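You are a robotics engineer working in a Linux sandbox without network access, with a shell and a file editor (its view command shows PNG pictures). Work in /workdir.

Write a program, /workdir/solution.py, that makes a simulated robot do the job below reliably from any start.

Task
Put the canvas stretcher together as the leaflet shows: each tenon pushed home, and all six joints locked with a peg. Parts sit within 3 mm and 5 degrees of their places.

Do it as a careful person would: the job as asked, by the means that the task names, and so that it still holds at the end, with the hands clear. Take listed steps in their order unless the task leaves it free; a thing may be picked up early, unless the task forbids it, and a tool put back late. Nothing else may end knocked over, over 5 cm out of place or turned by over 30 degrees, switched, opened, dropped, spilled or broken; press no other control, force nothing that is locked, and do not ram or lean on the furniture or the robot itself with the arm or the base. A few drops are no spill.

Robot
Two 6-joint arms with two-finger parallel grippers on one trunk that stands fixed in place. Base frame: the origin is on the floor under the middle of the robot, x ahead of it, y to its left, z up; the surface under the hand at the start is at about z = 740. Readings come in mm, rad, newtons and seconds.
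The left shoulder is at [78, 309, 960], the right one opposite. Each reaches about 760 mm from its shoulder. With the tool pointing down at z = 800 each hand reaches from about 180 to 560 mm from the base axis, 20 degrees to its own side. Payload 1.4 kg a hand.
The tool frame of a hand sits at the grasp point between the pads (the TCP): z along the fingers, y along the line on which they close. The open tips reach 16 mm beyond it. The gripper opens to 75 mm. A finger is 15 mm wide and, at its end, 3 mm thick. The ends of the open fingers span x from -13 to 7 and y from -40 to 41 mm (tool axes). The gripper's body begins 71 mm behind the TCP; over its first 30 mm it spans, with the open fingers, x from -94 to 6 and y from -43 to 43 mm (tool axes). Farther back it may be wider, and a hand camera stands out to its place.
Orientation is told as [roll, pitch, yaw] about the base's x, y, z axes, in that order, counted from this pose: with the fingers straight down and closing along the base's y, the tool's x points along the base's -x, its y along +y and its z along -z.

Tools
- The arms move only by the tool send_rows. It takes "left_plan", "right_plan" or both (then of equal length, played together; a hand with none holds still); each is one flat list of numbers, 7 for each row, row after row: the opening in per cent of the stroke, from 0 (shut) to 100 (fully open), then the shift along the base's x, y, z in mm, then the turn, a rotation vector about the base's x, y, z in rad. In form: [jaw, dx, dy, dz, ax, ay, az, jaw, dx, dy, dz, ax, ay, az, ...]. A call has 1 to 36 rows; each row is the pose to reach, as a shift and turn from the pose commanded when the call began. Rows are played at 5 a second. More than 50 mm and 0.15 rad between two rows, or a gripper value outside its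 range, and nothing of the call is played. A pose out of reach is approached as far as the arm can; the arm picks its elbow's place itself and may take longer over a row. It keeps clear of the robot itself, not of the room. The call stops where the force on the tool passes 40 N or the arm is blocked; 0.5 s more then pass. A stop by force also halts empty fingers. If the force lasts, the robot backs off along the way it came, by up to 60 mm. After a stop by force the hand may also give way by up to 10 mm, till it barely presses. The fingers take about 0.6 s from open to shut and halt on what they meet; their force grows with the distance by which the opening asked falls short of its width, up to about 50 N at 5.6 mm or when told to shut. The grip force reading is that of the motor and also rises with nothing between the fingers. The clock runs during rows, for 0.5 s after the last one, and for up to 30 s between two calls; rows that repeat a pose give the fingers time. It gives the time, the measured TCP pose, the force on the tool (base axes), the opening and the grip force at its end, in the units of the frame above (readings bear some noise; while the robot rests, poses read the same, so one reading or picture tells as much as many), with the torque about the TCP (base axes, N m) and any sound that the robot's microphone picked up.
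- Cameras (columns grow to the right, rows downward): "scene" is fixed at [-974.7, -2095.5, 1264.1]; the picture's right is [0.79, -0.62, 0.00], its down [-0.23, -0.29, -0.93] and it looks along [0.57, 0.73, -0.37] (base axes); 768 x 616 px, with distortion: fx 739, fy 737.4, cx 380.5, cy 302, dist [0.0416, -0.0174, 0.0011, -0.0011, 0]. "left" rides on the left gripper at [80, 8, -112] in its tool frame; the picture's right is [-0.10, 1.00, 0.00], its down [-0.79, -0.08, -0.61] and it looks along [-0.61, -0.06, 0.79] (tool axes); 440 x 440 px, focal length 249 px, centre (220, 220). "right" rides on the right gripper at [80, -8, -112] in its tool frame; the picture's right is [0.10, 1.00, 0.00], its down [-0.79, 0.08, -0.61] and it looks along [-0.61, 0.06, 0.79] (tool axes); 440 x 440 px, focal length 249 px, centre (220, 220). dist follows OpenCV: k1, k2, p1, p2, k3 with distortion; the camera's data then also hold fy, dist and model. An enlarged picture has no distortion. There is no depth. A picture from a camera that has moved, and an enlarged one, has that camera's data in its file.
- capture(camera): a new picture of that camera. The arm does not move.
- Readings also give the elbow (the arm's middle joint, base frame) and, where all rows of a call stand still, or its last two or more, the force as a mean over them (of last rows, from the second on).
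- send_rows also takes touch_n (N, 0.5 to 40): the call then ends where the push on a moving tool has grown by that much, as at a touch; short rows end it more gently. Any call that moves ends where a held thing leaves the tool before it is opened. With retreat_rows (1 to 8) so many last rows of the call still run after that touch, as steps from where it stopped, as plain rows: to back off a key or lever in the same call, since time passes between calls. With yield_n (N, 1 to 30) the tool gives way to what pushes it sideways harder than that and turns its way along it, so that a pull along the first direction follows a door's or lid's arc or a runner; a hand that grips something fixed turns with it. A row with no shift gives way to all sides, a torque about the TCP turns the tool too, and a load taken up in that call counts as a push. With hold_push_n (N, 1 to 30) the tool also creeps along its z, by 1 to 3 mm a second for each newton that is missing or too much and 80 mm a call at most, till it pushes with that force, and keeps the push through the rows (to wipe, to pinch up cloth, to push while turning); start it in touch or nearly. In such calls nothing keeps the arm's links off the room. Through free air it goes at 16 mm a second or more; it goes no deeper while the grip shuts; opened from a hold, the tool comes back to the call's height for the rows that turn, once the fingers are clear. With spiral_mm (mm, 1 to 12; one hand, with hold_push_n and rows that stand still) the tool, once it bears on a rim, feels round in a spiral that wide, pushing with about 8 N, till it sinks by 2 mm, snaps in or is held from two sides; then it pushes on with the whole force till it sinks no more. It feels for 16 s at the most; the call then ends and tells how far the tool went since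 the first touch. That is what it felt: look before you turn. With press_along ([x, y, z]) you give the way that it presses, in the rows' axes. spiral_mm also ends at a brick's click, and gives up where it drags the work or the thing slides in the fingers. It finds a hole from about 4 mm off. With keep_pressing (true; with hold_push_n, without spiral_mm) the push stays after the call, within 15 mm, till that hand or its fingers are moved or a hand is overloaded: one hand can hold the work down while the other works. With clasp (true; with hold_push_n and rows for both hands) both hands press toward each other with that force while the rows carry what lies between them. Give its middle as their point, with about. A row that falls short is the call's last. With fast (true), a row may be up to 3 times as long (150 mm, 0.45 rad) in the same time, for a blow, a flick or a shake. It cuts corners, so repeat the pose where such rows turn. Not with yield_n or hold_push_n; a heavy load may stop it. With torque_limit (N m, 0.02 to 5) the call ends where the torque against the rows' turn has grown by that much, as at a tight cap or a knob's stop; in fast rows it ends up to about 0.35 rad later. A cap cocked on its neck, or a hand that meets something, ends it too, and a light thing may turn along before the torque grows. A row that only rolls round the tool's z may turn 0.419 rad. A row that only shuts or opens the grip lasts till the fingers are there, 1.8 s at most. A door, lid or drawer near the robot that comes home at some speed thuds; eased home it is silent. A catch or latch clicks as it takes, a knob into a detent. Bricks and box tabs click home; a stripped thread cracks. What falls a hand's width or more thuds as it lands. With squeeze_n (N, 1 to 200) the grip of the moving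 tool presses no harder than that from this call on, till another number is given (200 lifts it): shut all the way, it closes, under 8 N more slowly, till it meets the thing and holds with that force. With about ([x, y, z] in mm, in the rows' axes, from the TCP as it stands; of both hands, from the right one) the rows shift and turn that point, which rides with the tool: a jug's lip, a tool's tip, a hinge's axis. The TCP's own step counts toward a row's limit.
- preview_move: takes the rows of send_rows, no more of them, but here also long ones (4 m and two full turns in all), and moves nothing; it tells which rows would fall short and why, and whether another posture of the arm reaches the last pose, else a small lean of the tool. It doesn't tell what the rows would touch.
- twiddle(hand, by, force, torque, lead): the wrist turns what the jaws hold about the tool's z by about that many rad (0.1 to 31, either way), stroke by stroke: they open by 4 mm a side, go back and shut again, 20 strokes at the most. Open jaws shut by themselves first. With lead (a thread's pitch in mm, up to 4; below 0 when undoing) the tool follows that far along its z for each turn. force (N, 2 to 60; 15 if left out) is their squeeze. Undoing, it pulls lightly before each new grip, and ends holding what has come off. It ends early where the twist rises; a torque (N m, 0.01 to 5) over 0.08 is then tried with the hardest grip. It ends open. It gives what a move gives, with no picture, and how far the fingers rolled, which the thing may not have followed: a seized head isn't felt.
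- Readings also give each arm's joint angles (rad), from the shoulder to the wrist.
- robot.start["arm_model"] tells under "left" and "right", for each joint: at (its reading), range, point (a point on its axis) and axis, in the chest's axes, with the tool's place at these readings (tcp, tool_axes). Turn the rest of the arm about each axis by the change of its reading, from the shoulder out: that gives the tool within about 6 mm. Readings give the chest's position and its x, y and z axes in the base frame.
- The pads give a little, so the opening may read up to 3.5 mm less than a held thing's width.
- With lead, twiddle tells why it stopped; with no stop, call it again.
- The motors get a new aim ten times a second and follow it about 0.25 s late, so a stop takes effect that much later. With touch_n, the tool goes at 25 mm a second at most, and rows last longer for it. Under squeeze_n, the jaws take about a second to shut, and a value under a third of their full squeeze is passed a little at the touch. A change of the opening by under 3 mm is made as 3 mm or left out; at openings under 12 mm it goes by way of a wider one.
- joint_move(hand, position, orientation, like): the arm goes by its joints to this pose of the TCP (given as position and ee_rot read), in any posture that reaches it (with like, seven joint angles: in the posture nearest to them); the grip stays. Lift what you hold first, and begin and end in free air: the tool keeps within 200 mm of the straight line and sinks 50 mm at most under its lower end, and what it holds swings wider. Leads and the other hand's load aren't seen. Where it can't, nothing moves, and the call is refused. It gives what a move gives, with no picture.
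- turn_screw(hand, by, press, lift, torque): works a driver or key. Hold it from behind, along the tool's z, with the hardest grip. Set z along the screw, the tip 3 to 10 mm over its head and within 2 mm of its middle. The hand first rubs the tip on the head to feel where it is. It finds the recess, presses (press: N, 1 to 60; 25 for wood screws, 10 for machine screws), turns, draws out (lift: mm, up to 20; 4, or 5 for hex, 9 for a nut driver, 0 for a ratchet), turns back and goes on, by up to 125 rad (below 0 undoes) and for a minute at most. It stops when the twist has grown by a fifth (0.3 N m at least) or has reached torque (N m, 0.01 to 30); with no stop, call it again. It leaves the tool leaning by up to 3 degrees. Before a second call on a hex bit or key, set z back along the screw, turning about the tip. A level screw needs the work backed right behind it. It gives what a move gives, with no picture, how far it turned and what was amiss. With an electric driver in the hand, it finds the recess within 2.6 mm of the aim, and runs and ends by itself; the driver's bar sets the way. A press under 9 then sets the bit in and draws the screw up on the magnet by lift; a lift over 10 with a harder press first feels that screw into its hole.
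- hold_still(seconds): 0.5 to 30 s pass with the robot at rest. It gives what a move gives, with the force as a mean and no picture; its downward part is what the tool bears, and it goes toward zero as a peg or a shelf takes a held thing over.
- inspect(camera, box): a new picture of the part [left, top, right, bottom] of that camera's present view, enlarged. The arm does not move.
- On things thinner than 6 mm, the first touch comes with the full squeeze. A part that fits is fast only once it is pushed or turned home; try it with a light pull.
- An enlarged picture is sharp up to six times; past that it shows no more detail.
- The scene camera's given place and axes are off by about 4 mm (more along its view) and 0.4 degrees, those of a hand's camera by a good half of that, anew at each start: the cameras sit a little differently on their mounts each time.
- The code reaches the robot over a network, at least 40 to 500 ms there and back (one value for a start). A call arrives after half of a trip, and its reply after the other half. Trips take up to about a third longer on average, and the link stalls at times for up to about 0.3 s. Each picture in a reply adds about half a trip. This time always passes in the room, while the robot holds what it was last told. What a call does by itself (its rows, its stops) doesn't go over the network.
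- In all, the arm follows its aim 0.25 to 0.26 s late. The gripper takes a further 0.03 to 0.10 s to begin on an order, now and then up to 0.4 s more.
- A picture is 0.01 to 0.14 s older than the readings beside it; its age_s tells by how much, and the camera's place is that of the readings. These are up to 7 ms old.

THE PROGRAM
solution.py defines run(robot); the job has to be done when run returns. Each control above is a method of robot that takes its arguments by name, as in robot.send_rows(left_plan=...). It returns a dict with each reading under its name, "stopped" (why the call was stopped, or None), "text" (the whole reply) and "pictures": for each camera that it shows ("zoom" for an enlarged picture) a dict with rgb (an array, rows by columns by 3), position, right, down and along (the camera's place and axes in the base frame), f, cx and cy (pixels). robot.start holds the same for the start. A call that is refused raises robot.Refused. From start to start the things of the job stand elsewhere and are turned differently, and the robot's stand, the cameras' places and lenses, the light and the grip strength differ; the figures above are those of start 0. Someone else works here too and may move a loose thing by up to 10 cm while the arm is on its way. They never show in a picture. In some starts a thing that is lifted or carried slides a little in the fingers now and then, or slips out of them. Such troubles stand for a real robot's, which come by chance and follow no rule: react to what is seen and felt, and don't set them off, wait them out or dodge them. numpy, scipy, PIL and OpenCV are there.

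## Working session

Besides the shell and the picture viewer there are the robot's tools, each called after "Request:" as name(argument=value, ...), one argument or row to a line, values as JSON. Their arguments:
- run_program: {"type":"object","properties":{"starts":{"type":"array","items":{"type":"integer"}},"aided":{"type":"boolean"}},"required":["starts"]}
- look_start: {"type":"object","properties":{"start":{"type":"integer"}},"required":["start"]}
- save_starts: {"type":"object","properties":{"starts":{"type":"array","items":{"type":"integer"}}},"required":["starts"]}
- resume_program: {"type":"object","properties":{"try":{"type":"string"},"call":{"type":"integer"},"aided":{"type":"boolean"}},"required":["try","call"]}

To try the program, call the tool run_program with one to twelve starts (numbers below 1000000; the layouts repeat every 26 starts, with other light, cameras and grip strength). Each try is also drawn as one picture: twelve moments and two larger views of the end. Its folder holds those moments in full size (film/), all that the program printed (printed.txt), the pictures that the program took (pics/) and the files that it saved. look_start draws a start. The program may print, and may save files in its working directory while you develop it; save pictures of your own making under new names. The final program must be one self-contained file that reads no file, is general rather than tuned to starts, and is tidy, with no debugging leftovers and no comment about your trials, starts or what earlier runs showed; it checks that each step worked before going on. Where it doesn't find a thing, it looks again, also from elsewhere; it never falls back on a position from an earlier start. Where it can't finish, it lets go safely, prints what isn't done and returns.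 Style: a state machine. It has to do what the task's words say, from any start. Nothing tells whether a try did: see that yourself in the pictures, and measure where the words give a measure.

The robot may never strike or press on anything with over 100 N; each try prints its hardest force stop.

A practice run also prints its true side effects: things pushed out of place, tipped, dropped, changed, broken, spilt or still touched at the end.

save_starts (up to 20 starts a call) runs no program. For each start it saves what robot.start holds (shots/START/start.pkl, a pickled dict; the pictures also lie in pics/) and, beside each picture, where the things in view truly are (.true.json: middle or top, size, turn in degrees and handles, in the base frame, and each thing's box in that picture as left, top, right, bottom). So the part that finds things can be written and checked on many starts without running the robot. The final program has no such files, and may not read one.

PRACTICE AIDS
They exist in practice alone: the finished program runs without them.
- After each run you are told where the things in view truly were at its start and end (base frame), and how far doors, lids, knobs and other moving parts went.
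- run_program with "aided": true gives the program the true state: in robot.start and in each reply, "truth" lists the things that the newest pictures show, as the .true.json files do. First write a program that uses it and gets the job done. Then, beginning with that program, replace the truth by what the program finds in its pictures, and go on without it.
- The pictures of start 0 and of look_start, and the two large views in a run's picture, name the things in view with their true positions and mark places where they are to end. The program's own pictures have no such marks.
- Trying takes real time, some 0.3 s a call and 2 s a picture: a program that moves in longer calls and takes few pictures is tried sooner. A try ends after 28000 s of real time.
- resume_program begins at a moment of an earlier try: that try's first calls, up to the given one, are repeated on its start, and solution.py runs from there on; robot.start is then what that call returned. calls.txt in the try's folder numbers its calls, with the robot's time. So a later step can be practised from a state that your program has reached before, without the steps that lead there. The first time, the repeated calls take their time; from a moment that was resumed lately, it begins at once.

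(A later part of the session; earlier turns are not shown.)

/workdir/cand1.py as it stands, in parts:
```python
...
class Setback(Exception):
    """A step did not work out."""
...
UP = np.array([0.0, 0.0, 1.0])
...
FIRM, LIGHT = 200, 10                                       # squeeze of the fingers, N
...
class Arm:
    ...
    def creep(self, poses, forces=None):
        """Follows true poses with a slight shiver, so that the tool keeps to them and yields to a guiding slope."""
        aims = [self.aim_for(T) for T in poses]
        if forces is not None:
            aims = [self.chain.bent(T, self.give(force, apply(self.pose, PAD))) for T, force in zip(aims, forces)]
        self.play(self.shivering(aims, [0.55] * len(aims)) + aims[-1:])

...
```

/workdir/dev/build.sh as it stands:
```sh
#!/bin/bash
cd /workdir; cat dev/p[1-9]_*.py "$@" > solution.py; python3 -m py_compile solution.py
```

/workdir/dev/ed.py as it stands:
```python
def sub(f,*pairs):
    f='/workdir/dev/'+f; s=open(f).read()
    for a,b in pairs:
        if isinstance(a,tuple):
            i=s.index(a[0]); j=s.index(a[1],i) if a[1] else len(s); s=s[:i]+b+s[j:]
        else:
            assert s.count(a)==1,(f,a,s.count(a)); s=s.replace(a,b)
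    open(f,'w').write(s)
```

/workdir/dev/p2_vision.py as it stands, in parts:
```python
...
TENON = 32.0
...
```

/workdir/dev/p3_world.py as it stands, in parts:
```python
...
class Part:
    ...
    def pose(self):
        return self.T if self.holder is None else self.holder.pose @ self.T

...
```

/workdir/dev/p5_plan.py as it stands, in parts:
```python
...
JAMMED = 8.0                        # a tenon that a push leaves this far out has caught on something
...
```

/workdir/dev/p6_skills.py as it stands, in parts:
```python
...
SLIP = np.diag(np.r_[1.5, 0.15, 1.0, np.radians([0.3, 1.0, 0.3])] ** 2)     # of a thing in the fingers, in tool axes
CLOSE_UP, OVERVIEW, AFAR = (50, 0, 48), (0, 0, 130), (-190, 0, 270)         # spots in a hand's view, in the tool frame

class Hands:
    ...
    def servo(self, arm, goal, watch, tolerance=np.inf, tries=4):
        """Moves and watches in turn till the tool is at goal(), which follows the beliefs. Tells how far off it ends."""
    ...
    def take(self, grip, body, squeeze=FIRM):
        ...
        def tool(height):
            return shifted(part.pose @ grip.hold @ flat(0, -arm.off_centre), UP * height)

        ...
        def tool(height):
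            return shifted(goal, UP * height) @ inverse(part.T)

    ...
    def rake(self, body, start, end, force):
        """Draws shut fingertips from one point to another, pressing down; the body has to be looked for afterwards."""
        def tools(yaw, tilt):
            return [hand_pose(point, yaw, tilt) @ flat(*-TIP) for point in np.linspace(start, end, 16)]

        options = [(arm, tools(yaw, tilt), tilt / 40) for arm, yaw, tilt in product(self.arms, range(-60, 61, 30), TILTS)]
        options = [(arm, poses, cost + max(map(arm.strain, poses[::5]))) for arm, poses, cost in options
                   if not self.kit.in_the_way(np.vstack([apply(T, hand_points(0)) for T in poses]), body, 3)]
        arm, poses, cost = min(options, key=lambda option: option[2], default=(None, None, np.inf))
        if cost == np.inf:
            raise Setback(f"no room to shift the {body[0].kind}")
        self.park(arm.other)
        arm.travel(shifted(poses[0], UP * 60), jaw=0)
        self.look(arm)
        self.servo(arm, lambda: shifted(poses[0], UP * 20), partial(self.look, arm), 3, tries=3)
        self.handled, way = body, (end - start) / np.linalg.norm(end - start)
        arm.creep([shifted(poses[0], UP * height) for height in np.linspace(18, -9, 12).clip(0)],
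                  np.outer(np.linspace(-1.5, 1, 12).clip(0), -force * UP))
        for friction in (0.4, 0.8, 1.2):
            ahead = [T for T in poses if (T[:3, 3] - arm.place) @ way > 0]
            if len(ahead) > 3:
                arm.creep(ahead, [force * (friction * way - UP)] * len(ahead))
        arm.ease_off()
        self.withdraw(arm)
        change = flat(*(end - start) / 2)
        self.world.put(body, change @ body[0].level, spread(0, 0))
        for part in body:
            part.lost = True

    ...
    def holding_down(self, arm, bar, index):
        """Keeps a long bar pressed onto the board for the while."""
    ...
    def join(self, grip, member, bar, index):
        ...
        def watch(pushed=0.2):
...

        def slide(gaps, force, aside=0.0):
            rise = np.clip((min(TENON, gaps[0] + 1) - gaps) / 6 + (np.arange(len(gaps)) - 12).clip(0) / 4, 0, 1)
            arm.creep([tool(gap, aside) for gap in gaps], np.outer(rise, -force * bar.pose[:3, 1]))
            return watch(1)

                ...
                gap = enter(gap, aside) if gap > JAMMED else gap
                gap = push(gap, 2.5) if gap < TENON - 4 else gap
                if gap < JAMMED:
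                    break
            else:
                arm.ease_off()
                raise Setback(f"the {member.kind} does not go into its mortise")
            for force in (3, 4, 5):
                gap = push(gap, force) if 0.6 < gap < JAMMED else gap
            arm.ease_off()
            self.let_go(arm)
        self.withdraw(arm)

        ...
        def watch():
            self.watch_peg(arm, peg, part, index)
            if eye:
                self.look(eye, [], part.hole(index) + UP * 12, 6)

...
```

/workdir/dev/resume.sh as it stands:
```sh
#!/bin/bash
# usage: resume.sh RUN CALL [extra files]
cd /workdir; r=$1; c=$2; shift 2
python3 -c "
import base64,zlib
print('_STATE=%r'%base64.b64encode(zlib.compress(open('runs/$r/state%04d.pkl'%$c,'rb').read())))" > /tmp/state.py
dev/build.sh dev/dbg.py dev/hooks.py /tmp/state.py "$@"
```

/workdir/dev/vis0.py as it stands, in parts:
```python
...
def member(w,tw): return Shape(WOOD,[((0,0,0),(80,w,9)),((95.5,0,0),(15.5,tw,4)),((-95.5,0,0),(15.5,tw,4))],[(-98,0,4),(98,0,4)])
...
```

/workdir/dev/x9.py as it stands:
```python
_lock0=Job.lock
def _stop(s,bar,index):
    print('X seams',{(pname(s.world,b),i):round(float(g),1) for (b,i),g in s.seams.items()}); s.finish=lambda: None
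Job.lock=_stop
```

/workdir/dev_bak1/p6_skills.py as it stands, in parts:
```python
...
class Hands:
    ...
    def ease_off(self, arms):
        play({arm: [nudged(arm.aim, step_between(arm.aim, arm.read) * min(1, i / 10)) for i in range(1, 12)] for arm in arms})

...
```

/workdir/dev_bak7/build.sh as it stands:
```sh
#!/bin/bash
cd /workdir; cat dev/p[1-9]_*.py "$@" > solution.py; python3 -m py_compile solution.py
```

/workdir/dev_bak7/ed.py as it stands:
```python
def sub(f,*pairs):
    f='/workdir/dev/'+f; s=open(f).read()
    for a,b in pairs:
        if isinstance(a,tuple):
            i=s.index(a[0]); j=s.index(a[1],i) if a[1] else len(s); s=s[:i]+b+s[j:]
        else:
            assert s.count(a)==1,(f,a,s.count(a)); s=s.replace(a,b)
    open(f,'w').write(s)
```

```bash
cd /workdir && cut -c1-170 runs/050_start36527/log.txt | grep -v "^  [0-9]* L" | grep "watch\|seam \|servo\|Setb" | head -60
```

```text
  214 R watch<join<fit L2:71/1.00(18/1.0) br5:63/0.98(10/1.0) rel [3.3 141.9 -0.2 | -0.0 -0.1 -89.8] F [-1.1 -0.7 17.7]
  216 R watch<enter L2:71/1.00(18/1.0) br5:65/0.96(9/1.0) rel [-0.1 138.8 0.6 | 0.1 -0.4 -90.2] F [ 0.4  0.1 15.7]
  218 R watch<enter L2:71/1.00(18/1.0) br5:65/0.95(10/1.0) rel [0.5 138.9 0.2 | 0.1 -0.0 -90.0] F [ 0.5  0.1 15.8]
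  220 R watch<enter L2:71/1.00(18/1.0) br5:65/0.96(10/1.0) rel [-0.7 139.6 -0.1 | -0.0 -0.1 -89.8] F [ 0.6  1.4 16.2]
        servo failed [-1.58 -0.21 -0.75] [-0.04 -0.07 -0.2 ] sag [-1.72 -0.35 -1.5 ]
  222 R watch<slide<enter<join L2:64/1.00(17/1.0) br5:59/0.98(4/1.0) rel [0.6 120.6 -0.4 | -0.1 0.2 -90.1] F [ 0.7 -0.2 15.5]
  224 R watch<slide<push<join L2:59/0.99(16/1.0) br5:51/0.99(0/0.0) rel [1.1 98.0 -0.6 | -0.1 0.5 -90.3] F [-0.4 -0.6 15.6]
== call 511 t 1082 check_seam L2[442.1 6.1 761.0 | 0.0 0.0 -90.5] 1
     seam 0.1 believed 1.4
== call 515 t 1088 check_seam L2[444.6 6.0 761.0 | 0.0 0.0 -90.4] 2
  228 R measure_seam<_m<check_seam L2:129/0.95(28/1.0) s4:59/0.99(0/1.0) rel [129.9 101.5 -0.0 | -0.0 0.0 -90.0] F [-1.4 -0.6 -0.2]
  229 R measure_seam<_m<check_seam L2:111/1.00(50/1.0) s4:84/1.00(0/1.0) rel [130.1 101.1 -0.0 | -0.0 0.0 -90.1] F [-1.4 -0.6 -0.2]
     seam 0.3 believed 1.1
== call 519 t 1099 check_seam L2[444.7 5.8 761.0 | -0.0 -0.0 -90.5] 0
     seam 0.3 believed 1.0
```

```bash
cd /workdir && python3 - <<'E'
import cv2,numpy as np
ims=[]
for n in (219,221,225,227,231,233,239,241,247,249,257,259,289,291):
    im=cv2.imread(f'runs/049_start31007/o{n:03d}.jpg')
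    im=cv2.resize(im[360:720,60:600],None,fx=0.75,fy=0.75,interpolation=cv2.INTER_AREA)
    cv2.putText(im,str(n),(5,25),0,0.8,(0,255,255),2); ims.append(im)
while len(ims)%4: ims.append(ims[0]*0)
cv2.imwrite('/tmp/m.png',np.vstack([np.hstack(ims[i:i+4]) for i in range(0,len(ims),4)]))
E
grep -n "take br5\|gap .* in hand\|== call\|Setb" runs/049_start31007/log.txt | cut -c1-200; grep "^  [0-9]* L watch" runs/049_start31007/log.txt | cut -c1-170
```

```text
1:== call 480 t 0 choose L1[675.6 -9.2 761.0 | -0.0 0.0 88.3] gaps -0.0 0.3 -0.0 pegs -0.0 0.0 0.0
2:== call 480 t 0 fit br5[575.6 -6.3 761.0 | -0.0 -0.0 -1.7] L2[431.4 -2.6 761.0 | -0.0 0.0 -91.9] 1
3:     take br5 right [-55.0 0.0 10.5 | 180.0 28.0 180.0]
8:     gap 27.6 in hand [-55.1 -1.0 12.8 | -179.9 27.7 180.0]
56:Setback: the brace does not go into its mortise
57:== call 566 t 1143 recover
58:== call 569 t 1148 choose L1[648.1 -29.4 761.0 | 0.0 0.0 83.1] gaps 0.0 0.0 0.0 pegs 0.0 0.0 0.0
59:== call 569 t 1148 lay br5[548.8 -17.3 761.0 | 0.0 0.0 -6.9] [577.4 -8.5 761.0 | 0.0 -0.0 -2.8]
60:== call 569 t 1148 move br5+6[548.8 -17.3 761.0 | 0.0 0.0 -6.9] right hold [27.1 0.0 10.5 | 180.0 40.0 180.0] -> [577.4 -8.5 761.0 | 0.0 -0.0 -2.8]
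61:     take br5 right [27.1 0.0 10.5 | 180.0 40.0 180.0]
63:  262 R take br5:70/1.00(0/0.0)
64:  263 R take br5:71/0.99(0/0.0)
66:     gap 27.0 in hand [26.9 -1.0 12.4 | -179.7 39.8 -179.8]
71:== call 589 t 1185 choose L1[675.6 -10.9 761.0 | 0.0 -0.0 88.0] gaps 0.0 -0.0 -0.0 pegs 0.0 -0.0 -0.0
72:== call 589 t 1185 fit br5[575.7 -7.3 761.0 | 0.0 0.0 -2.0] L2[420.6 -0.3 761.0 | 0.0 0.0 -96.4] 1
73:     take br5 right [-55.0 0.0 10.5 | 180.0 28.0 180.0]
77:  271 R take br5:81/0.77(22/0.6)
79:     gap 27.6 in hand [-56.3 -1.0 10.0 | 179.8 27.8 -179.8]
81:Setback: the long bar is not where it was
82:== call 602 t 1212 recover
83:== call 605 t 1217 choose L1[677.2 -12.6 761.0 | 0.0 0.0 87.7] gaps 0.0 0.0 0.0 pegs 0.0 0.0 0.0
84:== call 605 t 1217 seek L2+0[420.0 -0.4 761.0 | 0.0 0.0 -96.5]
87:== call 608 t 1225 choose L1[677.3 -13.0 761.0 | -0.0 -0.0 87.5] gaps 0.0 0.2 -0.1 pegs 0.0 0.0 -0.0 L2[450.4 -3.9 761.0 | 0.0 -0.0 -91.3] gaps - 26.9 24.5 pegs - - -
88:== call 608 t 1225 fit br5[577.4 -8.7 761.0 | 0.0 -0.0 -2.5] L2[450.4 -3.9 761.0 | 0.0 -0.0 -91.3] 1
89:     take br5 right [-55.0 0.0 10.5 | 180.0 28.0 180.0]
94:     gap 27.6 in hand [-54.3 -1.0 12.7 | 179.8 28.0 180.0]
111:== call 651 t 1307 check_seam L2[449.0 -3.3 761.0 | 0.0 0.0 -91.5] 1
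115:== call 655 t 1314 choose L1[649.8 -8.3 761.0 | -0.0 -0.0 88.9] gaps -0.1 -0.0 -0.0 pegs 0.0 0.0 -0.0 L2[449.1 -3.6 761.0 | 0.0 0.0 -91.5] gaps -0.3 0.8 1.8 pegs - - -
116:== call 655 t 1314 check_seam L2[449.1 -3.6 761.0 | 0.0 0.0 -91.5] 2
120:== call 658 t 1318 choose L1[650.0 -9.0 761.0 | -0.0 -0.0 88.9] gaps -0.2 -0.0 -0.0 pegs -0.0 0.0 0.0 L2[449.4 -4.3 761.0 | 0.0 0.0 -91.4] gaps -0.0 0.7 1.6 pegs - - -
121:== call 658 t 1318 check_seam L2[449.4 -4.3 761.0 | 0.0 0.0 -91.4] 0
125:== call 662 t 1326 choose L1[650.3 -9.2 761.0 | -0.0 0.0 88.9] gaps -0.0 -0.0 -0.0 pegs -0.0 0.0 0.0 L2[449.7 -4.7 761.0 | 0.0 -0.0 -91.5] gaps -0.1 0.7 1.4 pegs - - -
  217 L watch<join<fit L2:68/1.00(17/1.0) br5:65/0.96(10/1.0) rel [-0.4 144.0 0.2 | -0.1 0.1 90.1] F [-1.   0.2 16.2]
  219 L watch<enter L2:69/1.00(17/1.0) br5:67/0.98(9/1.0) rel [-0.1 138.1 0.1 | -0.0 0.2 89.7] F [-0.1  0.6 16.7]
  221 L watch<slide<enter<join L2:62/1.00(17/1.0) br5:66/0.96(7/1.0) rel [-2.4 129.8 0.6 | 0.4 -0.1 90.1] F [-0.9  1.2 15.2]
  223 L watch<enter<join<fit L2:68/1.00(17/1.0) br5:64/0.96(9/0.9) rel [0.1 142.8 1.4 | 0.3 1.0 89.5] F [-0.6  0.3 16.6]
  225 L watch<enter L2:68/1.00(17/1.0) br5:65/0.98(8/1.0) rel [1.2 138.0 -0.0 | 0.0 0.2 89.9] F [-0.4 -0.1 16.5]
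  227 L watch<slide<enter<join bd0:41/0.72(38/0.8) L2:62/0.99(17/1.0) br5:64/0.95(6/1.0) rel [-1.9 129.5 1.1 | 0.6 0.1 90.2] F [-0.6  0.8 16.8]
  229 L watch<enter<join<fit L2:68/0.99(17/1.0) br5:64/0.97(8/0.9) rel [1.2 143.4 1.8 | 0.2 1.1 89.4] F [-0.1 -0.5 16.5]
  231 L watch<enter bd0:39/0.78(38/0.8) L2:68/0.99(17/1.0) br5:65/0.99(7/1.0) rel [-1.1 137.3 -0.1 | -0.1 0.1 89.8] F [-0.2  0.4 16.7]
  233 L watch<slide<enter<join bd0:41/0.69(35/0.8) L2:60/0.94(17/1.0) br5:63/0.95(5/0.9) rel [-2.4 130.0 0.7 | 0.4 0.1 90.1] F [-0.2 -0.4 15.9]
  235 L watch<enter<join<fit bd0:35/0.77(34/0.8) L2:64/0.97(17/1.0) br5:62/0.96(6/0.9) rel [0.7 143.2 2.5 | 0.4 1.5 89.9] F [-0.6  0.8 16.4]
  237 L watch<enter bd0:38/0.75(35/0.8) L2:65/0.97(17/1.0) br5:62/0.97(7/0.9) rel [2.0 137.7 -0.2 | 0.1 0.2 90.1] F [ 0.   0.  16.1]
  239 L watch<enter bd0:38/0.74(35/0.8) L2:65/0.96(17/1.0) br5:62/0.97(7/0.9) rel [1.9 137.6 -0.1 | 0.0 0.2 90.0] F [ 0.  0. 16.]
  241 L watch<slide<enter<join bd0:39/0.72(32/0.8) L2:56/0.98(17/1.0) br5:61/0.95(3/0.9) rel [-0.0 130.3 0.8 | 0.4 0.2 90.5] F [-1.4  0.4 16.2]
  243 L watch<enter<join<fit L2:61/0.98(17/1.0) br5:61/0.98(6/0.9) rel [2.3 142.7 1.9 | 0.2 1.2 89.3] F [-1.7  0.4 16.2]
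  245 L watch<enter bd0:37/0.75(31/0.8) L2:61/0.97(17/1.0) br5:62/0.96(7/0.9) rel [-1.9 136.3 -0.0 | -0.0 0.1 89.8] F [-0.1  1.2 15. ]
  247 L watch<enter bd0:36/0.76(31/0.8) L2:61/0.98(17/1.0) br5:63/0.98(7/0.9) rel [-2.3 138.0 0.1 | -0.0 0.3 89.9] F [-1.1  0.4 15.7]
  249 L watch<slide<enter<join bd0:38/0.72(30/0.9) L2:54/0.97(16/1.0) br5:60/0.95(3/0.9) rel [-4.3 129.8 0.9 | 0.5 0.4 90.0] F [-0.4  0.6 15. ]
  251 L watch<enter<join<fit bd0:35/0.75(30/0.8) L2:60/0.97(17/1.0) br5:61/0.95(6/0.8) rel [1.1 142.3 1.6 | 0.2 1.5 89.6] F [-0.9  0.  16.4]
  253 L watch<enter bd0:37/0.71(30/0.8) L2:60/0.95(17/1.0) br5:57/0.99(5/0.9) rel [0.7 136.6 -0.5 | -0.1 0.3 90.0] F [-1.1  0.3 15.8]
  255 L watch<enter bd0:37/0.74(30/0.8) L2:60/0.96(17/1.0) br5:62/0.97(6/0.9) rel [-0.2 137.3 0.4 | 0.0 0.3 89.9] F [-0.3  0.5 15.2]
  257 L watch<enter bd0:37/0.76(30/0.9) L2:60/0.99(17/1.0) br5:63/0.96(6/1.0) rel [-0.2 138.7 0.1 | 0.0 0.2 90.0] F [-1.3 -0.7 15.2]
  259 L watch<slide<enter<join bd0:37/0.77(29/0.9) L2:54/0.97(17/1.0) br5:57/0.92(1/0.8) rel [-0.1 127.5 0.3 | 0.1 -0.1 89.5] F [ 0.4  0.6 16. ]
  281 L watch<join<fit L2:63/0.99(17/1.0) br5:62/0.98(6/0.9) rel [3.4 127.4 -0.5 | -0.2 -0.1 88.8] F [ 0.3  0.  16.2]
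  283 L watch<enter<join<fit L2:70/1.00(17/1.0) br5:60/0.98(8/0.9) rel [0.7 146.0 2.9 | 0.3 1.3 89.6] F [-0.1  0.7 17. ]
  285 L watch<enter L2:70/0.98(17/1.0) br5:67/0.99(10/1.0) rel [-0.6 137.9 0.1 | -0.0 0.2 89.9] F [-0.3  0.2 17. ]
  287 L watch<enter L2:70/0.98(17/1.0) br5:63/1.00(9/1.0) rel [-0.6 138.6 -0.2 | 0.2 0.0 90.1] F [-1.1  1.  16.9]
  289 L watch<enter L2:70/0.98(17/1.0) br5:67/0.98(9/1.0) rel [-0.3 137.8 0.2 | 0.1 0.2 90.1] F [ 0.   0.  16.4]
  291 L watch<slide<enter<join L2:63/1.00(17/1.0) br5:63/0.94(3/0.9) rel [-1.7 120.7 0.4 | 0.1 -0.1 90.1] F [-0.1  0.2 16.2]
  293 L watch<slide<push<join L2:60/0.99(17/1.0) br5:55/0.95(0/0.0) rel [-0.3 99.1 0.1 | 0.0 -0.1 90.0] F [-0.8 -0.3 17.1]
```

View /tmp/m.png

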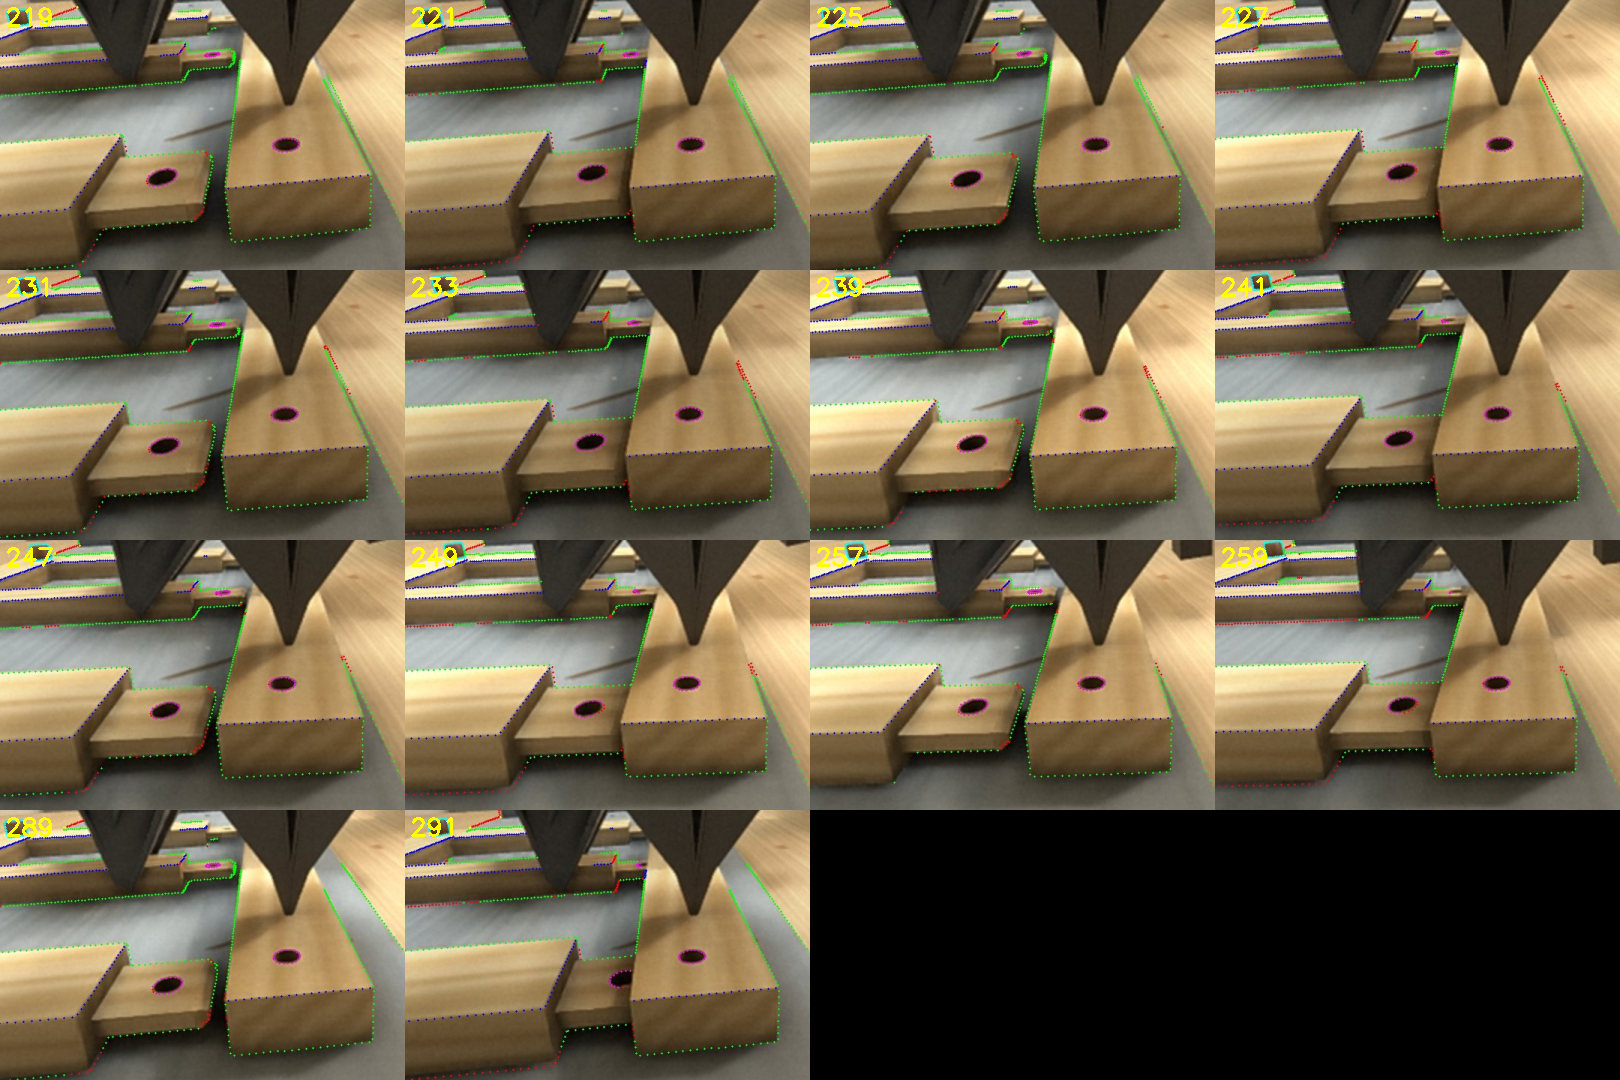

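```bash
cd /workdir && python3 - <<'E'
import sys; sys.path.insert(0,'dev')
from ed import sub
sub('p6_skills.py',
 (('''        def slide(gaps, force, aside=0.0):
''','''            else:
                arm.ease_off()
                raise Setback(f"the {member.kind} does not go'''),'''        def slide(gaps, forces, aside=0.0):
            arm.creep([tool(gap, aside) for gap in gaps], np.outer(forces, -bar.pose[:3, 1]) - FLAT_ON * UP)
            return watch(1)

        def push(gaps, force, aside=0.0):
            rise = np.clip((min(TENON, gaps[0] + 1) - gaps) / 6 + (np.arange(len(gaps)) - 12).clip(0) / 4, 0, 1)
            return slide(gaps, 0.4 * FLAT_ON + force * rise, aside)

        def push_home(gap, force):
            return push(np.r_[np.linspace(gap, 0, 12), np.zeros(8)], force)

        self.take(grip, body, LIGHT)
        with self.holding_down(arm.other, bar, index):
            gap = watch(1)
            for aside in (0, -1.3, 1.3, -2.6, 2.6, 0):
                if gap > TENON:
                    self.servo(arm, lambda: tool(TENON + 6, aside), watch, 1.3, tries=3)
                    gap = push(np.linspace(TENON + 5, TENON - 10, 16), 2, aside)
                gap = push_home(gap, 2.5) if gap < TENON - 4 else gap
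                if gap < JAMMED:
                    break
                arm.sag = np.zeros(6)
                gap = slide(np.linspace(min(gap, TENON), TENON + 6, 14), [-2.5] * 14)
'''),
 ("gap = push(gap, force) if 0.6","gap = push_home(gap, force) if 0.6"),
 ("CLOSE_UP, OVERVIEW, AFAR =","FLAT_ON = 2.0                                                               # N that keep a sliding part on the board\nCLOSE_UP, OVERVIEW, AFAR ="))
E
dev/resume.sh 047_start31007 480 dev/x9.py; sed -n '/def join/,/# -------- pegging/p' dev/p6_skills.py
```

```text
    def join(self, grip, member, bar, index):
        """Slides a member along the board into a mortise, in a light grip that lets it line up by itself."""
        world, kit = self.world, self.kit
        body, flip = kit.body(member, bar), facing(member, bar)
        arm, beside = grip.arm, [part for part in kit.body(bar) if part not in body]

        def tool(gap, aside=0.0):
            return seat(bar.pose, index, gap) @ flat(0, aside, -0.7) @ flip @ inverse(member.T)

        def watch(pushed=0.2):
            world.loosen(beside, spread(2.5 * pushed, 1.2 * pushed), bar.place)
            for unit in kit.units():
                if unit[0] in beside:
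                    world.loosen(unit, spread(0.7 * pushed, 0.2 * pushed))
            self.slipped(arm, 0.2 + pushed / 2)
            kit.tighten(member)
            for eye in (arm.other, arm):
                self.look(eye, [bar, member])
            return kit.gap(member, bar, index)

        def slide(gaps, forces, aside=0.0):
            arm.creep([tool(gap, aside) for gap in gaps], np.outer(forces, -bar.pose[:3, 1]) - FLAT_ON * UP)
            return watch(1)

        def push(gaps, force, aside=0.0):
            rise = np.clip((min(TENON, gaps[0] + 1) - gaps) / 6 + (np.arange(len(gaps)) - 12).clip(0) / 4, 0, 1)
            return slide(gaps, 0.4 * FLAT_ON + force * rise, aside)

        def push_home(gap, force):
            return push(np.r_[np.linspace(gap, 0, 12), np.zeros(8)], force)

        self.take(grip, body, LIGHT)
        with self.holding_down(arm.other, bar, index):
            gap = watch(1)
            for aside in (0, -1.3, 1.3, -2.6, 2.6, 0):
                if gap > TENON:
                    self.servo(arm, lambda: tool(TENON + 6, aside), watch, 1.3, tries=3)
                    gap = push(np.linspace(TENON + 5, TENON - 10, 16), 2, aside)
                gap = push_home(gap, 2.5) if gap < TENON - 4 else gap
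                if gap < JAMMED:
                    break
                arm.sag = np.zeros(6)
                gap = slide(np.linspace(min(gap, TENON), TENON + 6, 14), [-2.5] * 14)
            else:
                arm.ease_off()
                raise Setback(f"the {member.kind} does not go into its mortise")
            for force in (3, 4, 5):
                gap = push_home(gap, force) if 0.6 < gap < JAMMED else gap
            arm.ease_off()
            self.let_go(arm)
        self.withdraw(arm)

    # -------- pegging
```

Request:
resume_program(
  try="047_start31007",
  call=480,
)

```text
start 31007: the program ran to its end; ended at 1081 s after 46 calls; force stops 0; side effects: none; picture: runs/051_start31007/film.png
truly, at the start (base frame, mm): long stretcher bar middle [450.0, 40.0, 761.0], turned -92.0 degrees; long stretcher bar middle [573.0, 291.0, 761.0], turned 178.0 degrees; short stretcher bar middle [558.0, -189.0, 761.0], turned -92.0 degrees; short stretcher bar middle [555.0, -274.0, 761.0], turned -92.0 degrees; narrow cross brace middle [576.0, 381.0, 761.0], turned -92.0 degrees; locking peg middle [428.0, -350.0, 768.0], turned -92.0 degrees; locking peg middle [478.0, -351.0, 768.0], turned -92.0 degrees; locking peg middle [528.0, -353.0, 768.0], turned -92.0 degrees; locking peg middle [578.0, -355.0, 768.0], turned -92.0 degrees; locking peg middle [628.0, -356.0, 768.0], turned -92.0 degrees; locking peg middle [677.0, -358.0, 768.0], turned -92.0 degrees
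truly, at the end (base frame, mm): long stretcher bar middle [635.0, -1.0, 761.0], turned 88.0 degrees; long stretcher bar middle [435.0, 4.0, 761.0], turned -92.0 degrees; short stretcher bar middle [531.0, -128.0, 761.0], turned -92.0 degrees; short stretcher bar middle [540.0, 132.0, 761.0], turned 88.0 degrees; narrow cross brace middle [535.0, 1.0, 761.0], turned 88.0 degrees; locking peg middle [630.0, -131.0, 768.0], turned 122.0 degrees; locking peg middle [478.0, -351.0, 768.0], turned -92.0 degrees; locking peg middle [633.0, -1.0, 768.0], turned 77.0 degrees; locking peg middle [578.0, -355.0, 768.0], turned -92.0 degrees; locking peg middle [627.0, -356.0, 768.0], turned -92.0 degrees; locking peg middle [638.0, 129.0, 768.0], turned 86.0 degrees; stretcher work board middle [565.0, 36.0, 755.0], turned -92.0 degrees; stretcher leaflet middle [870.0, 60.0, 873.0], turned -90.0 degrees
526 X seams {('L2', 1): 0.1, ('L2', 2): 0.2, ('L2', 0): 0.4}
```

```bash
cd /workdir && d=$(ls -d runs/*_start31007 | tail -1); echo $d; cut -c1-170 $d/log.txt | grep "watch\|  seam \|servo\|Setb" | head -60
```

```text
runs/051_start31007
  217 L watch<join<fit L2:68/0.99(17/1.0) br5:64/0.97(10/0.9) rel [-0.9 143.8 0.5 | 0.0 0.0 90.0] F [-0.1  0.3 16.6]
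  218 R watch<join<fit bd0:8/0.67(8/0.7) L2:97/0.93(30/1.0) br5:51/0.99(22/1.0) rel [-0.4 144.1 0.3 | -0.0 0.1 89.9] F [-0.2 -0.5  0.6]
  219 L watch<join L2:68/0.99(17/1.0) br5:65/0.97(9/1.0) rel [-0.0 138.1 0.2 | -0.0 0.2 90.1] F [ 0.7  0.9 16.3]
  220 R watch<join bd0:8/0.62(8/0.6) L2:92/1.00(29/1.0) br5:47/0.99(19/1.0) rel [0.1 138.0 0.2 | -0.0 0.2 90.1] F [-1.9 -1.6 -0.4]
  221 L watch<slide<push<join L2:62/1.00(17/1.0) br5:60/0.94(2/1.0) rel [-1.4 119.2 0.0 | 0.1 -0.1 90.2] F [ 0.3  1.  18.1]
  222 R watch<slide<push<join bd0:9/0.60(9/0.6) L2:156/0.88(21/1.0) br5:18/0.99(1/0.9) rel [-0.5 120.0 -0.5 | 0.1 -0.1 90.4] F [-1.3 -2.   2.7]
  223 L watch<slide<push<push_home L2:58/1.00(16/1.0) br5:52/0.95(0/0.0) rel [-0.4 98.8 -0.2 | 0.0 -0.3 90.0] F [ 0.3 -0.2 16.9]
  224 R watch<slide<push<push_home L2:170/0.83(16/1.0) rel [0.2 100.5 -0.5 | -0.0 -0.2 90.1] F [ 2.7 -0.8  1.7]
     seam 0.1 believed 1.1
     seam 0.2 believed 0.9
     seam 0.4 believed 1.2
```

```bash
cd /workdir && dev/build.sh && python3 dev/lint.py; dev/build.sh dev/dbg.py dev/hooks.py
```

```text
undefined set()
used once []
attrs? ['Refused', '_replace', 'as_matrix', 'as_rotvec', 'capture', 'choice', 'default_rng', 'from_euler', 'from_matrix', 'hold', 'query', 'send_rows', 'stop']
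long [] lines 1934
```

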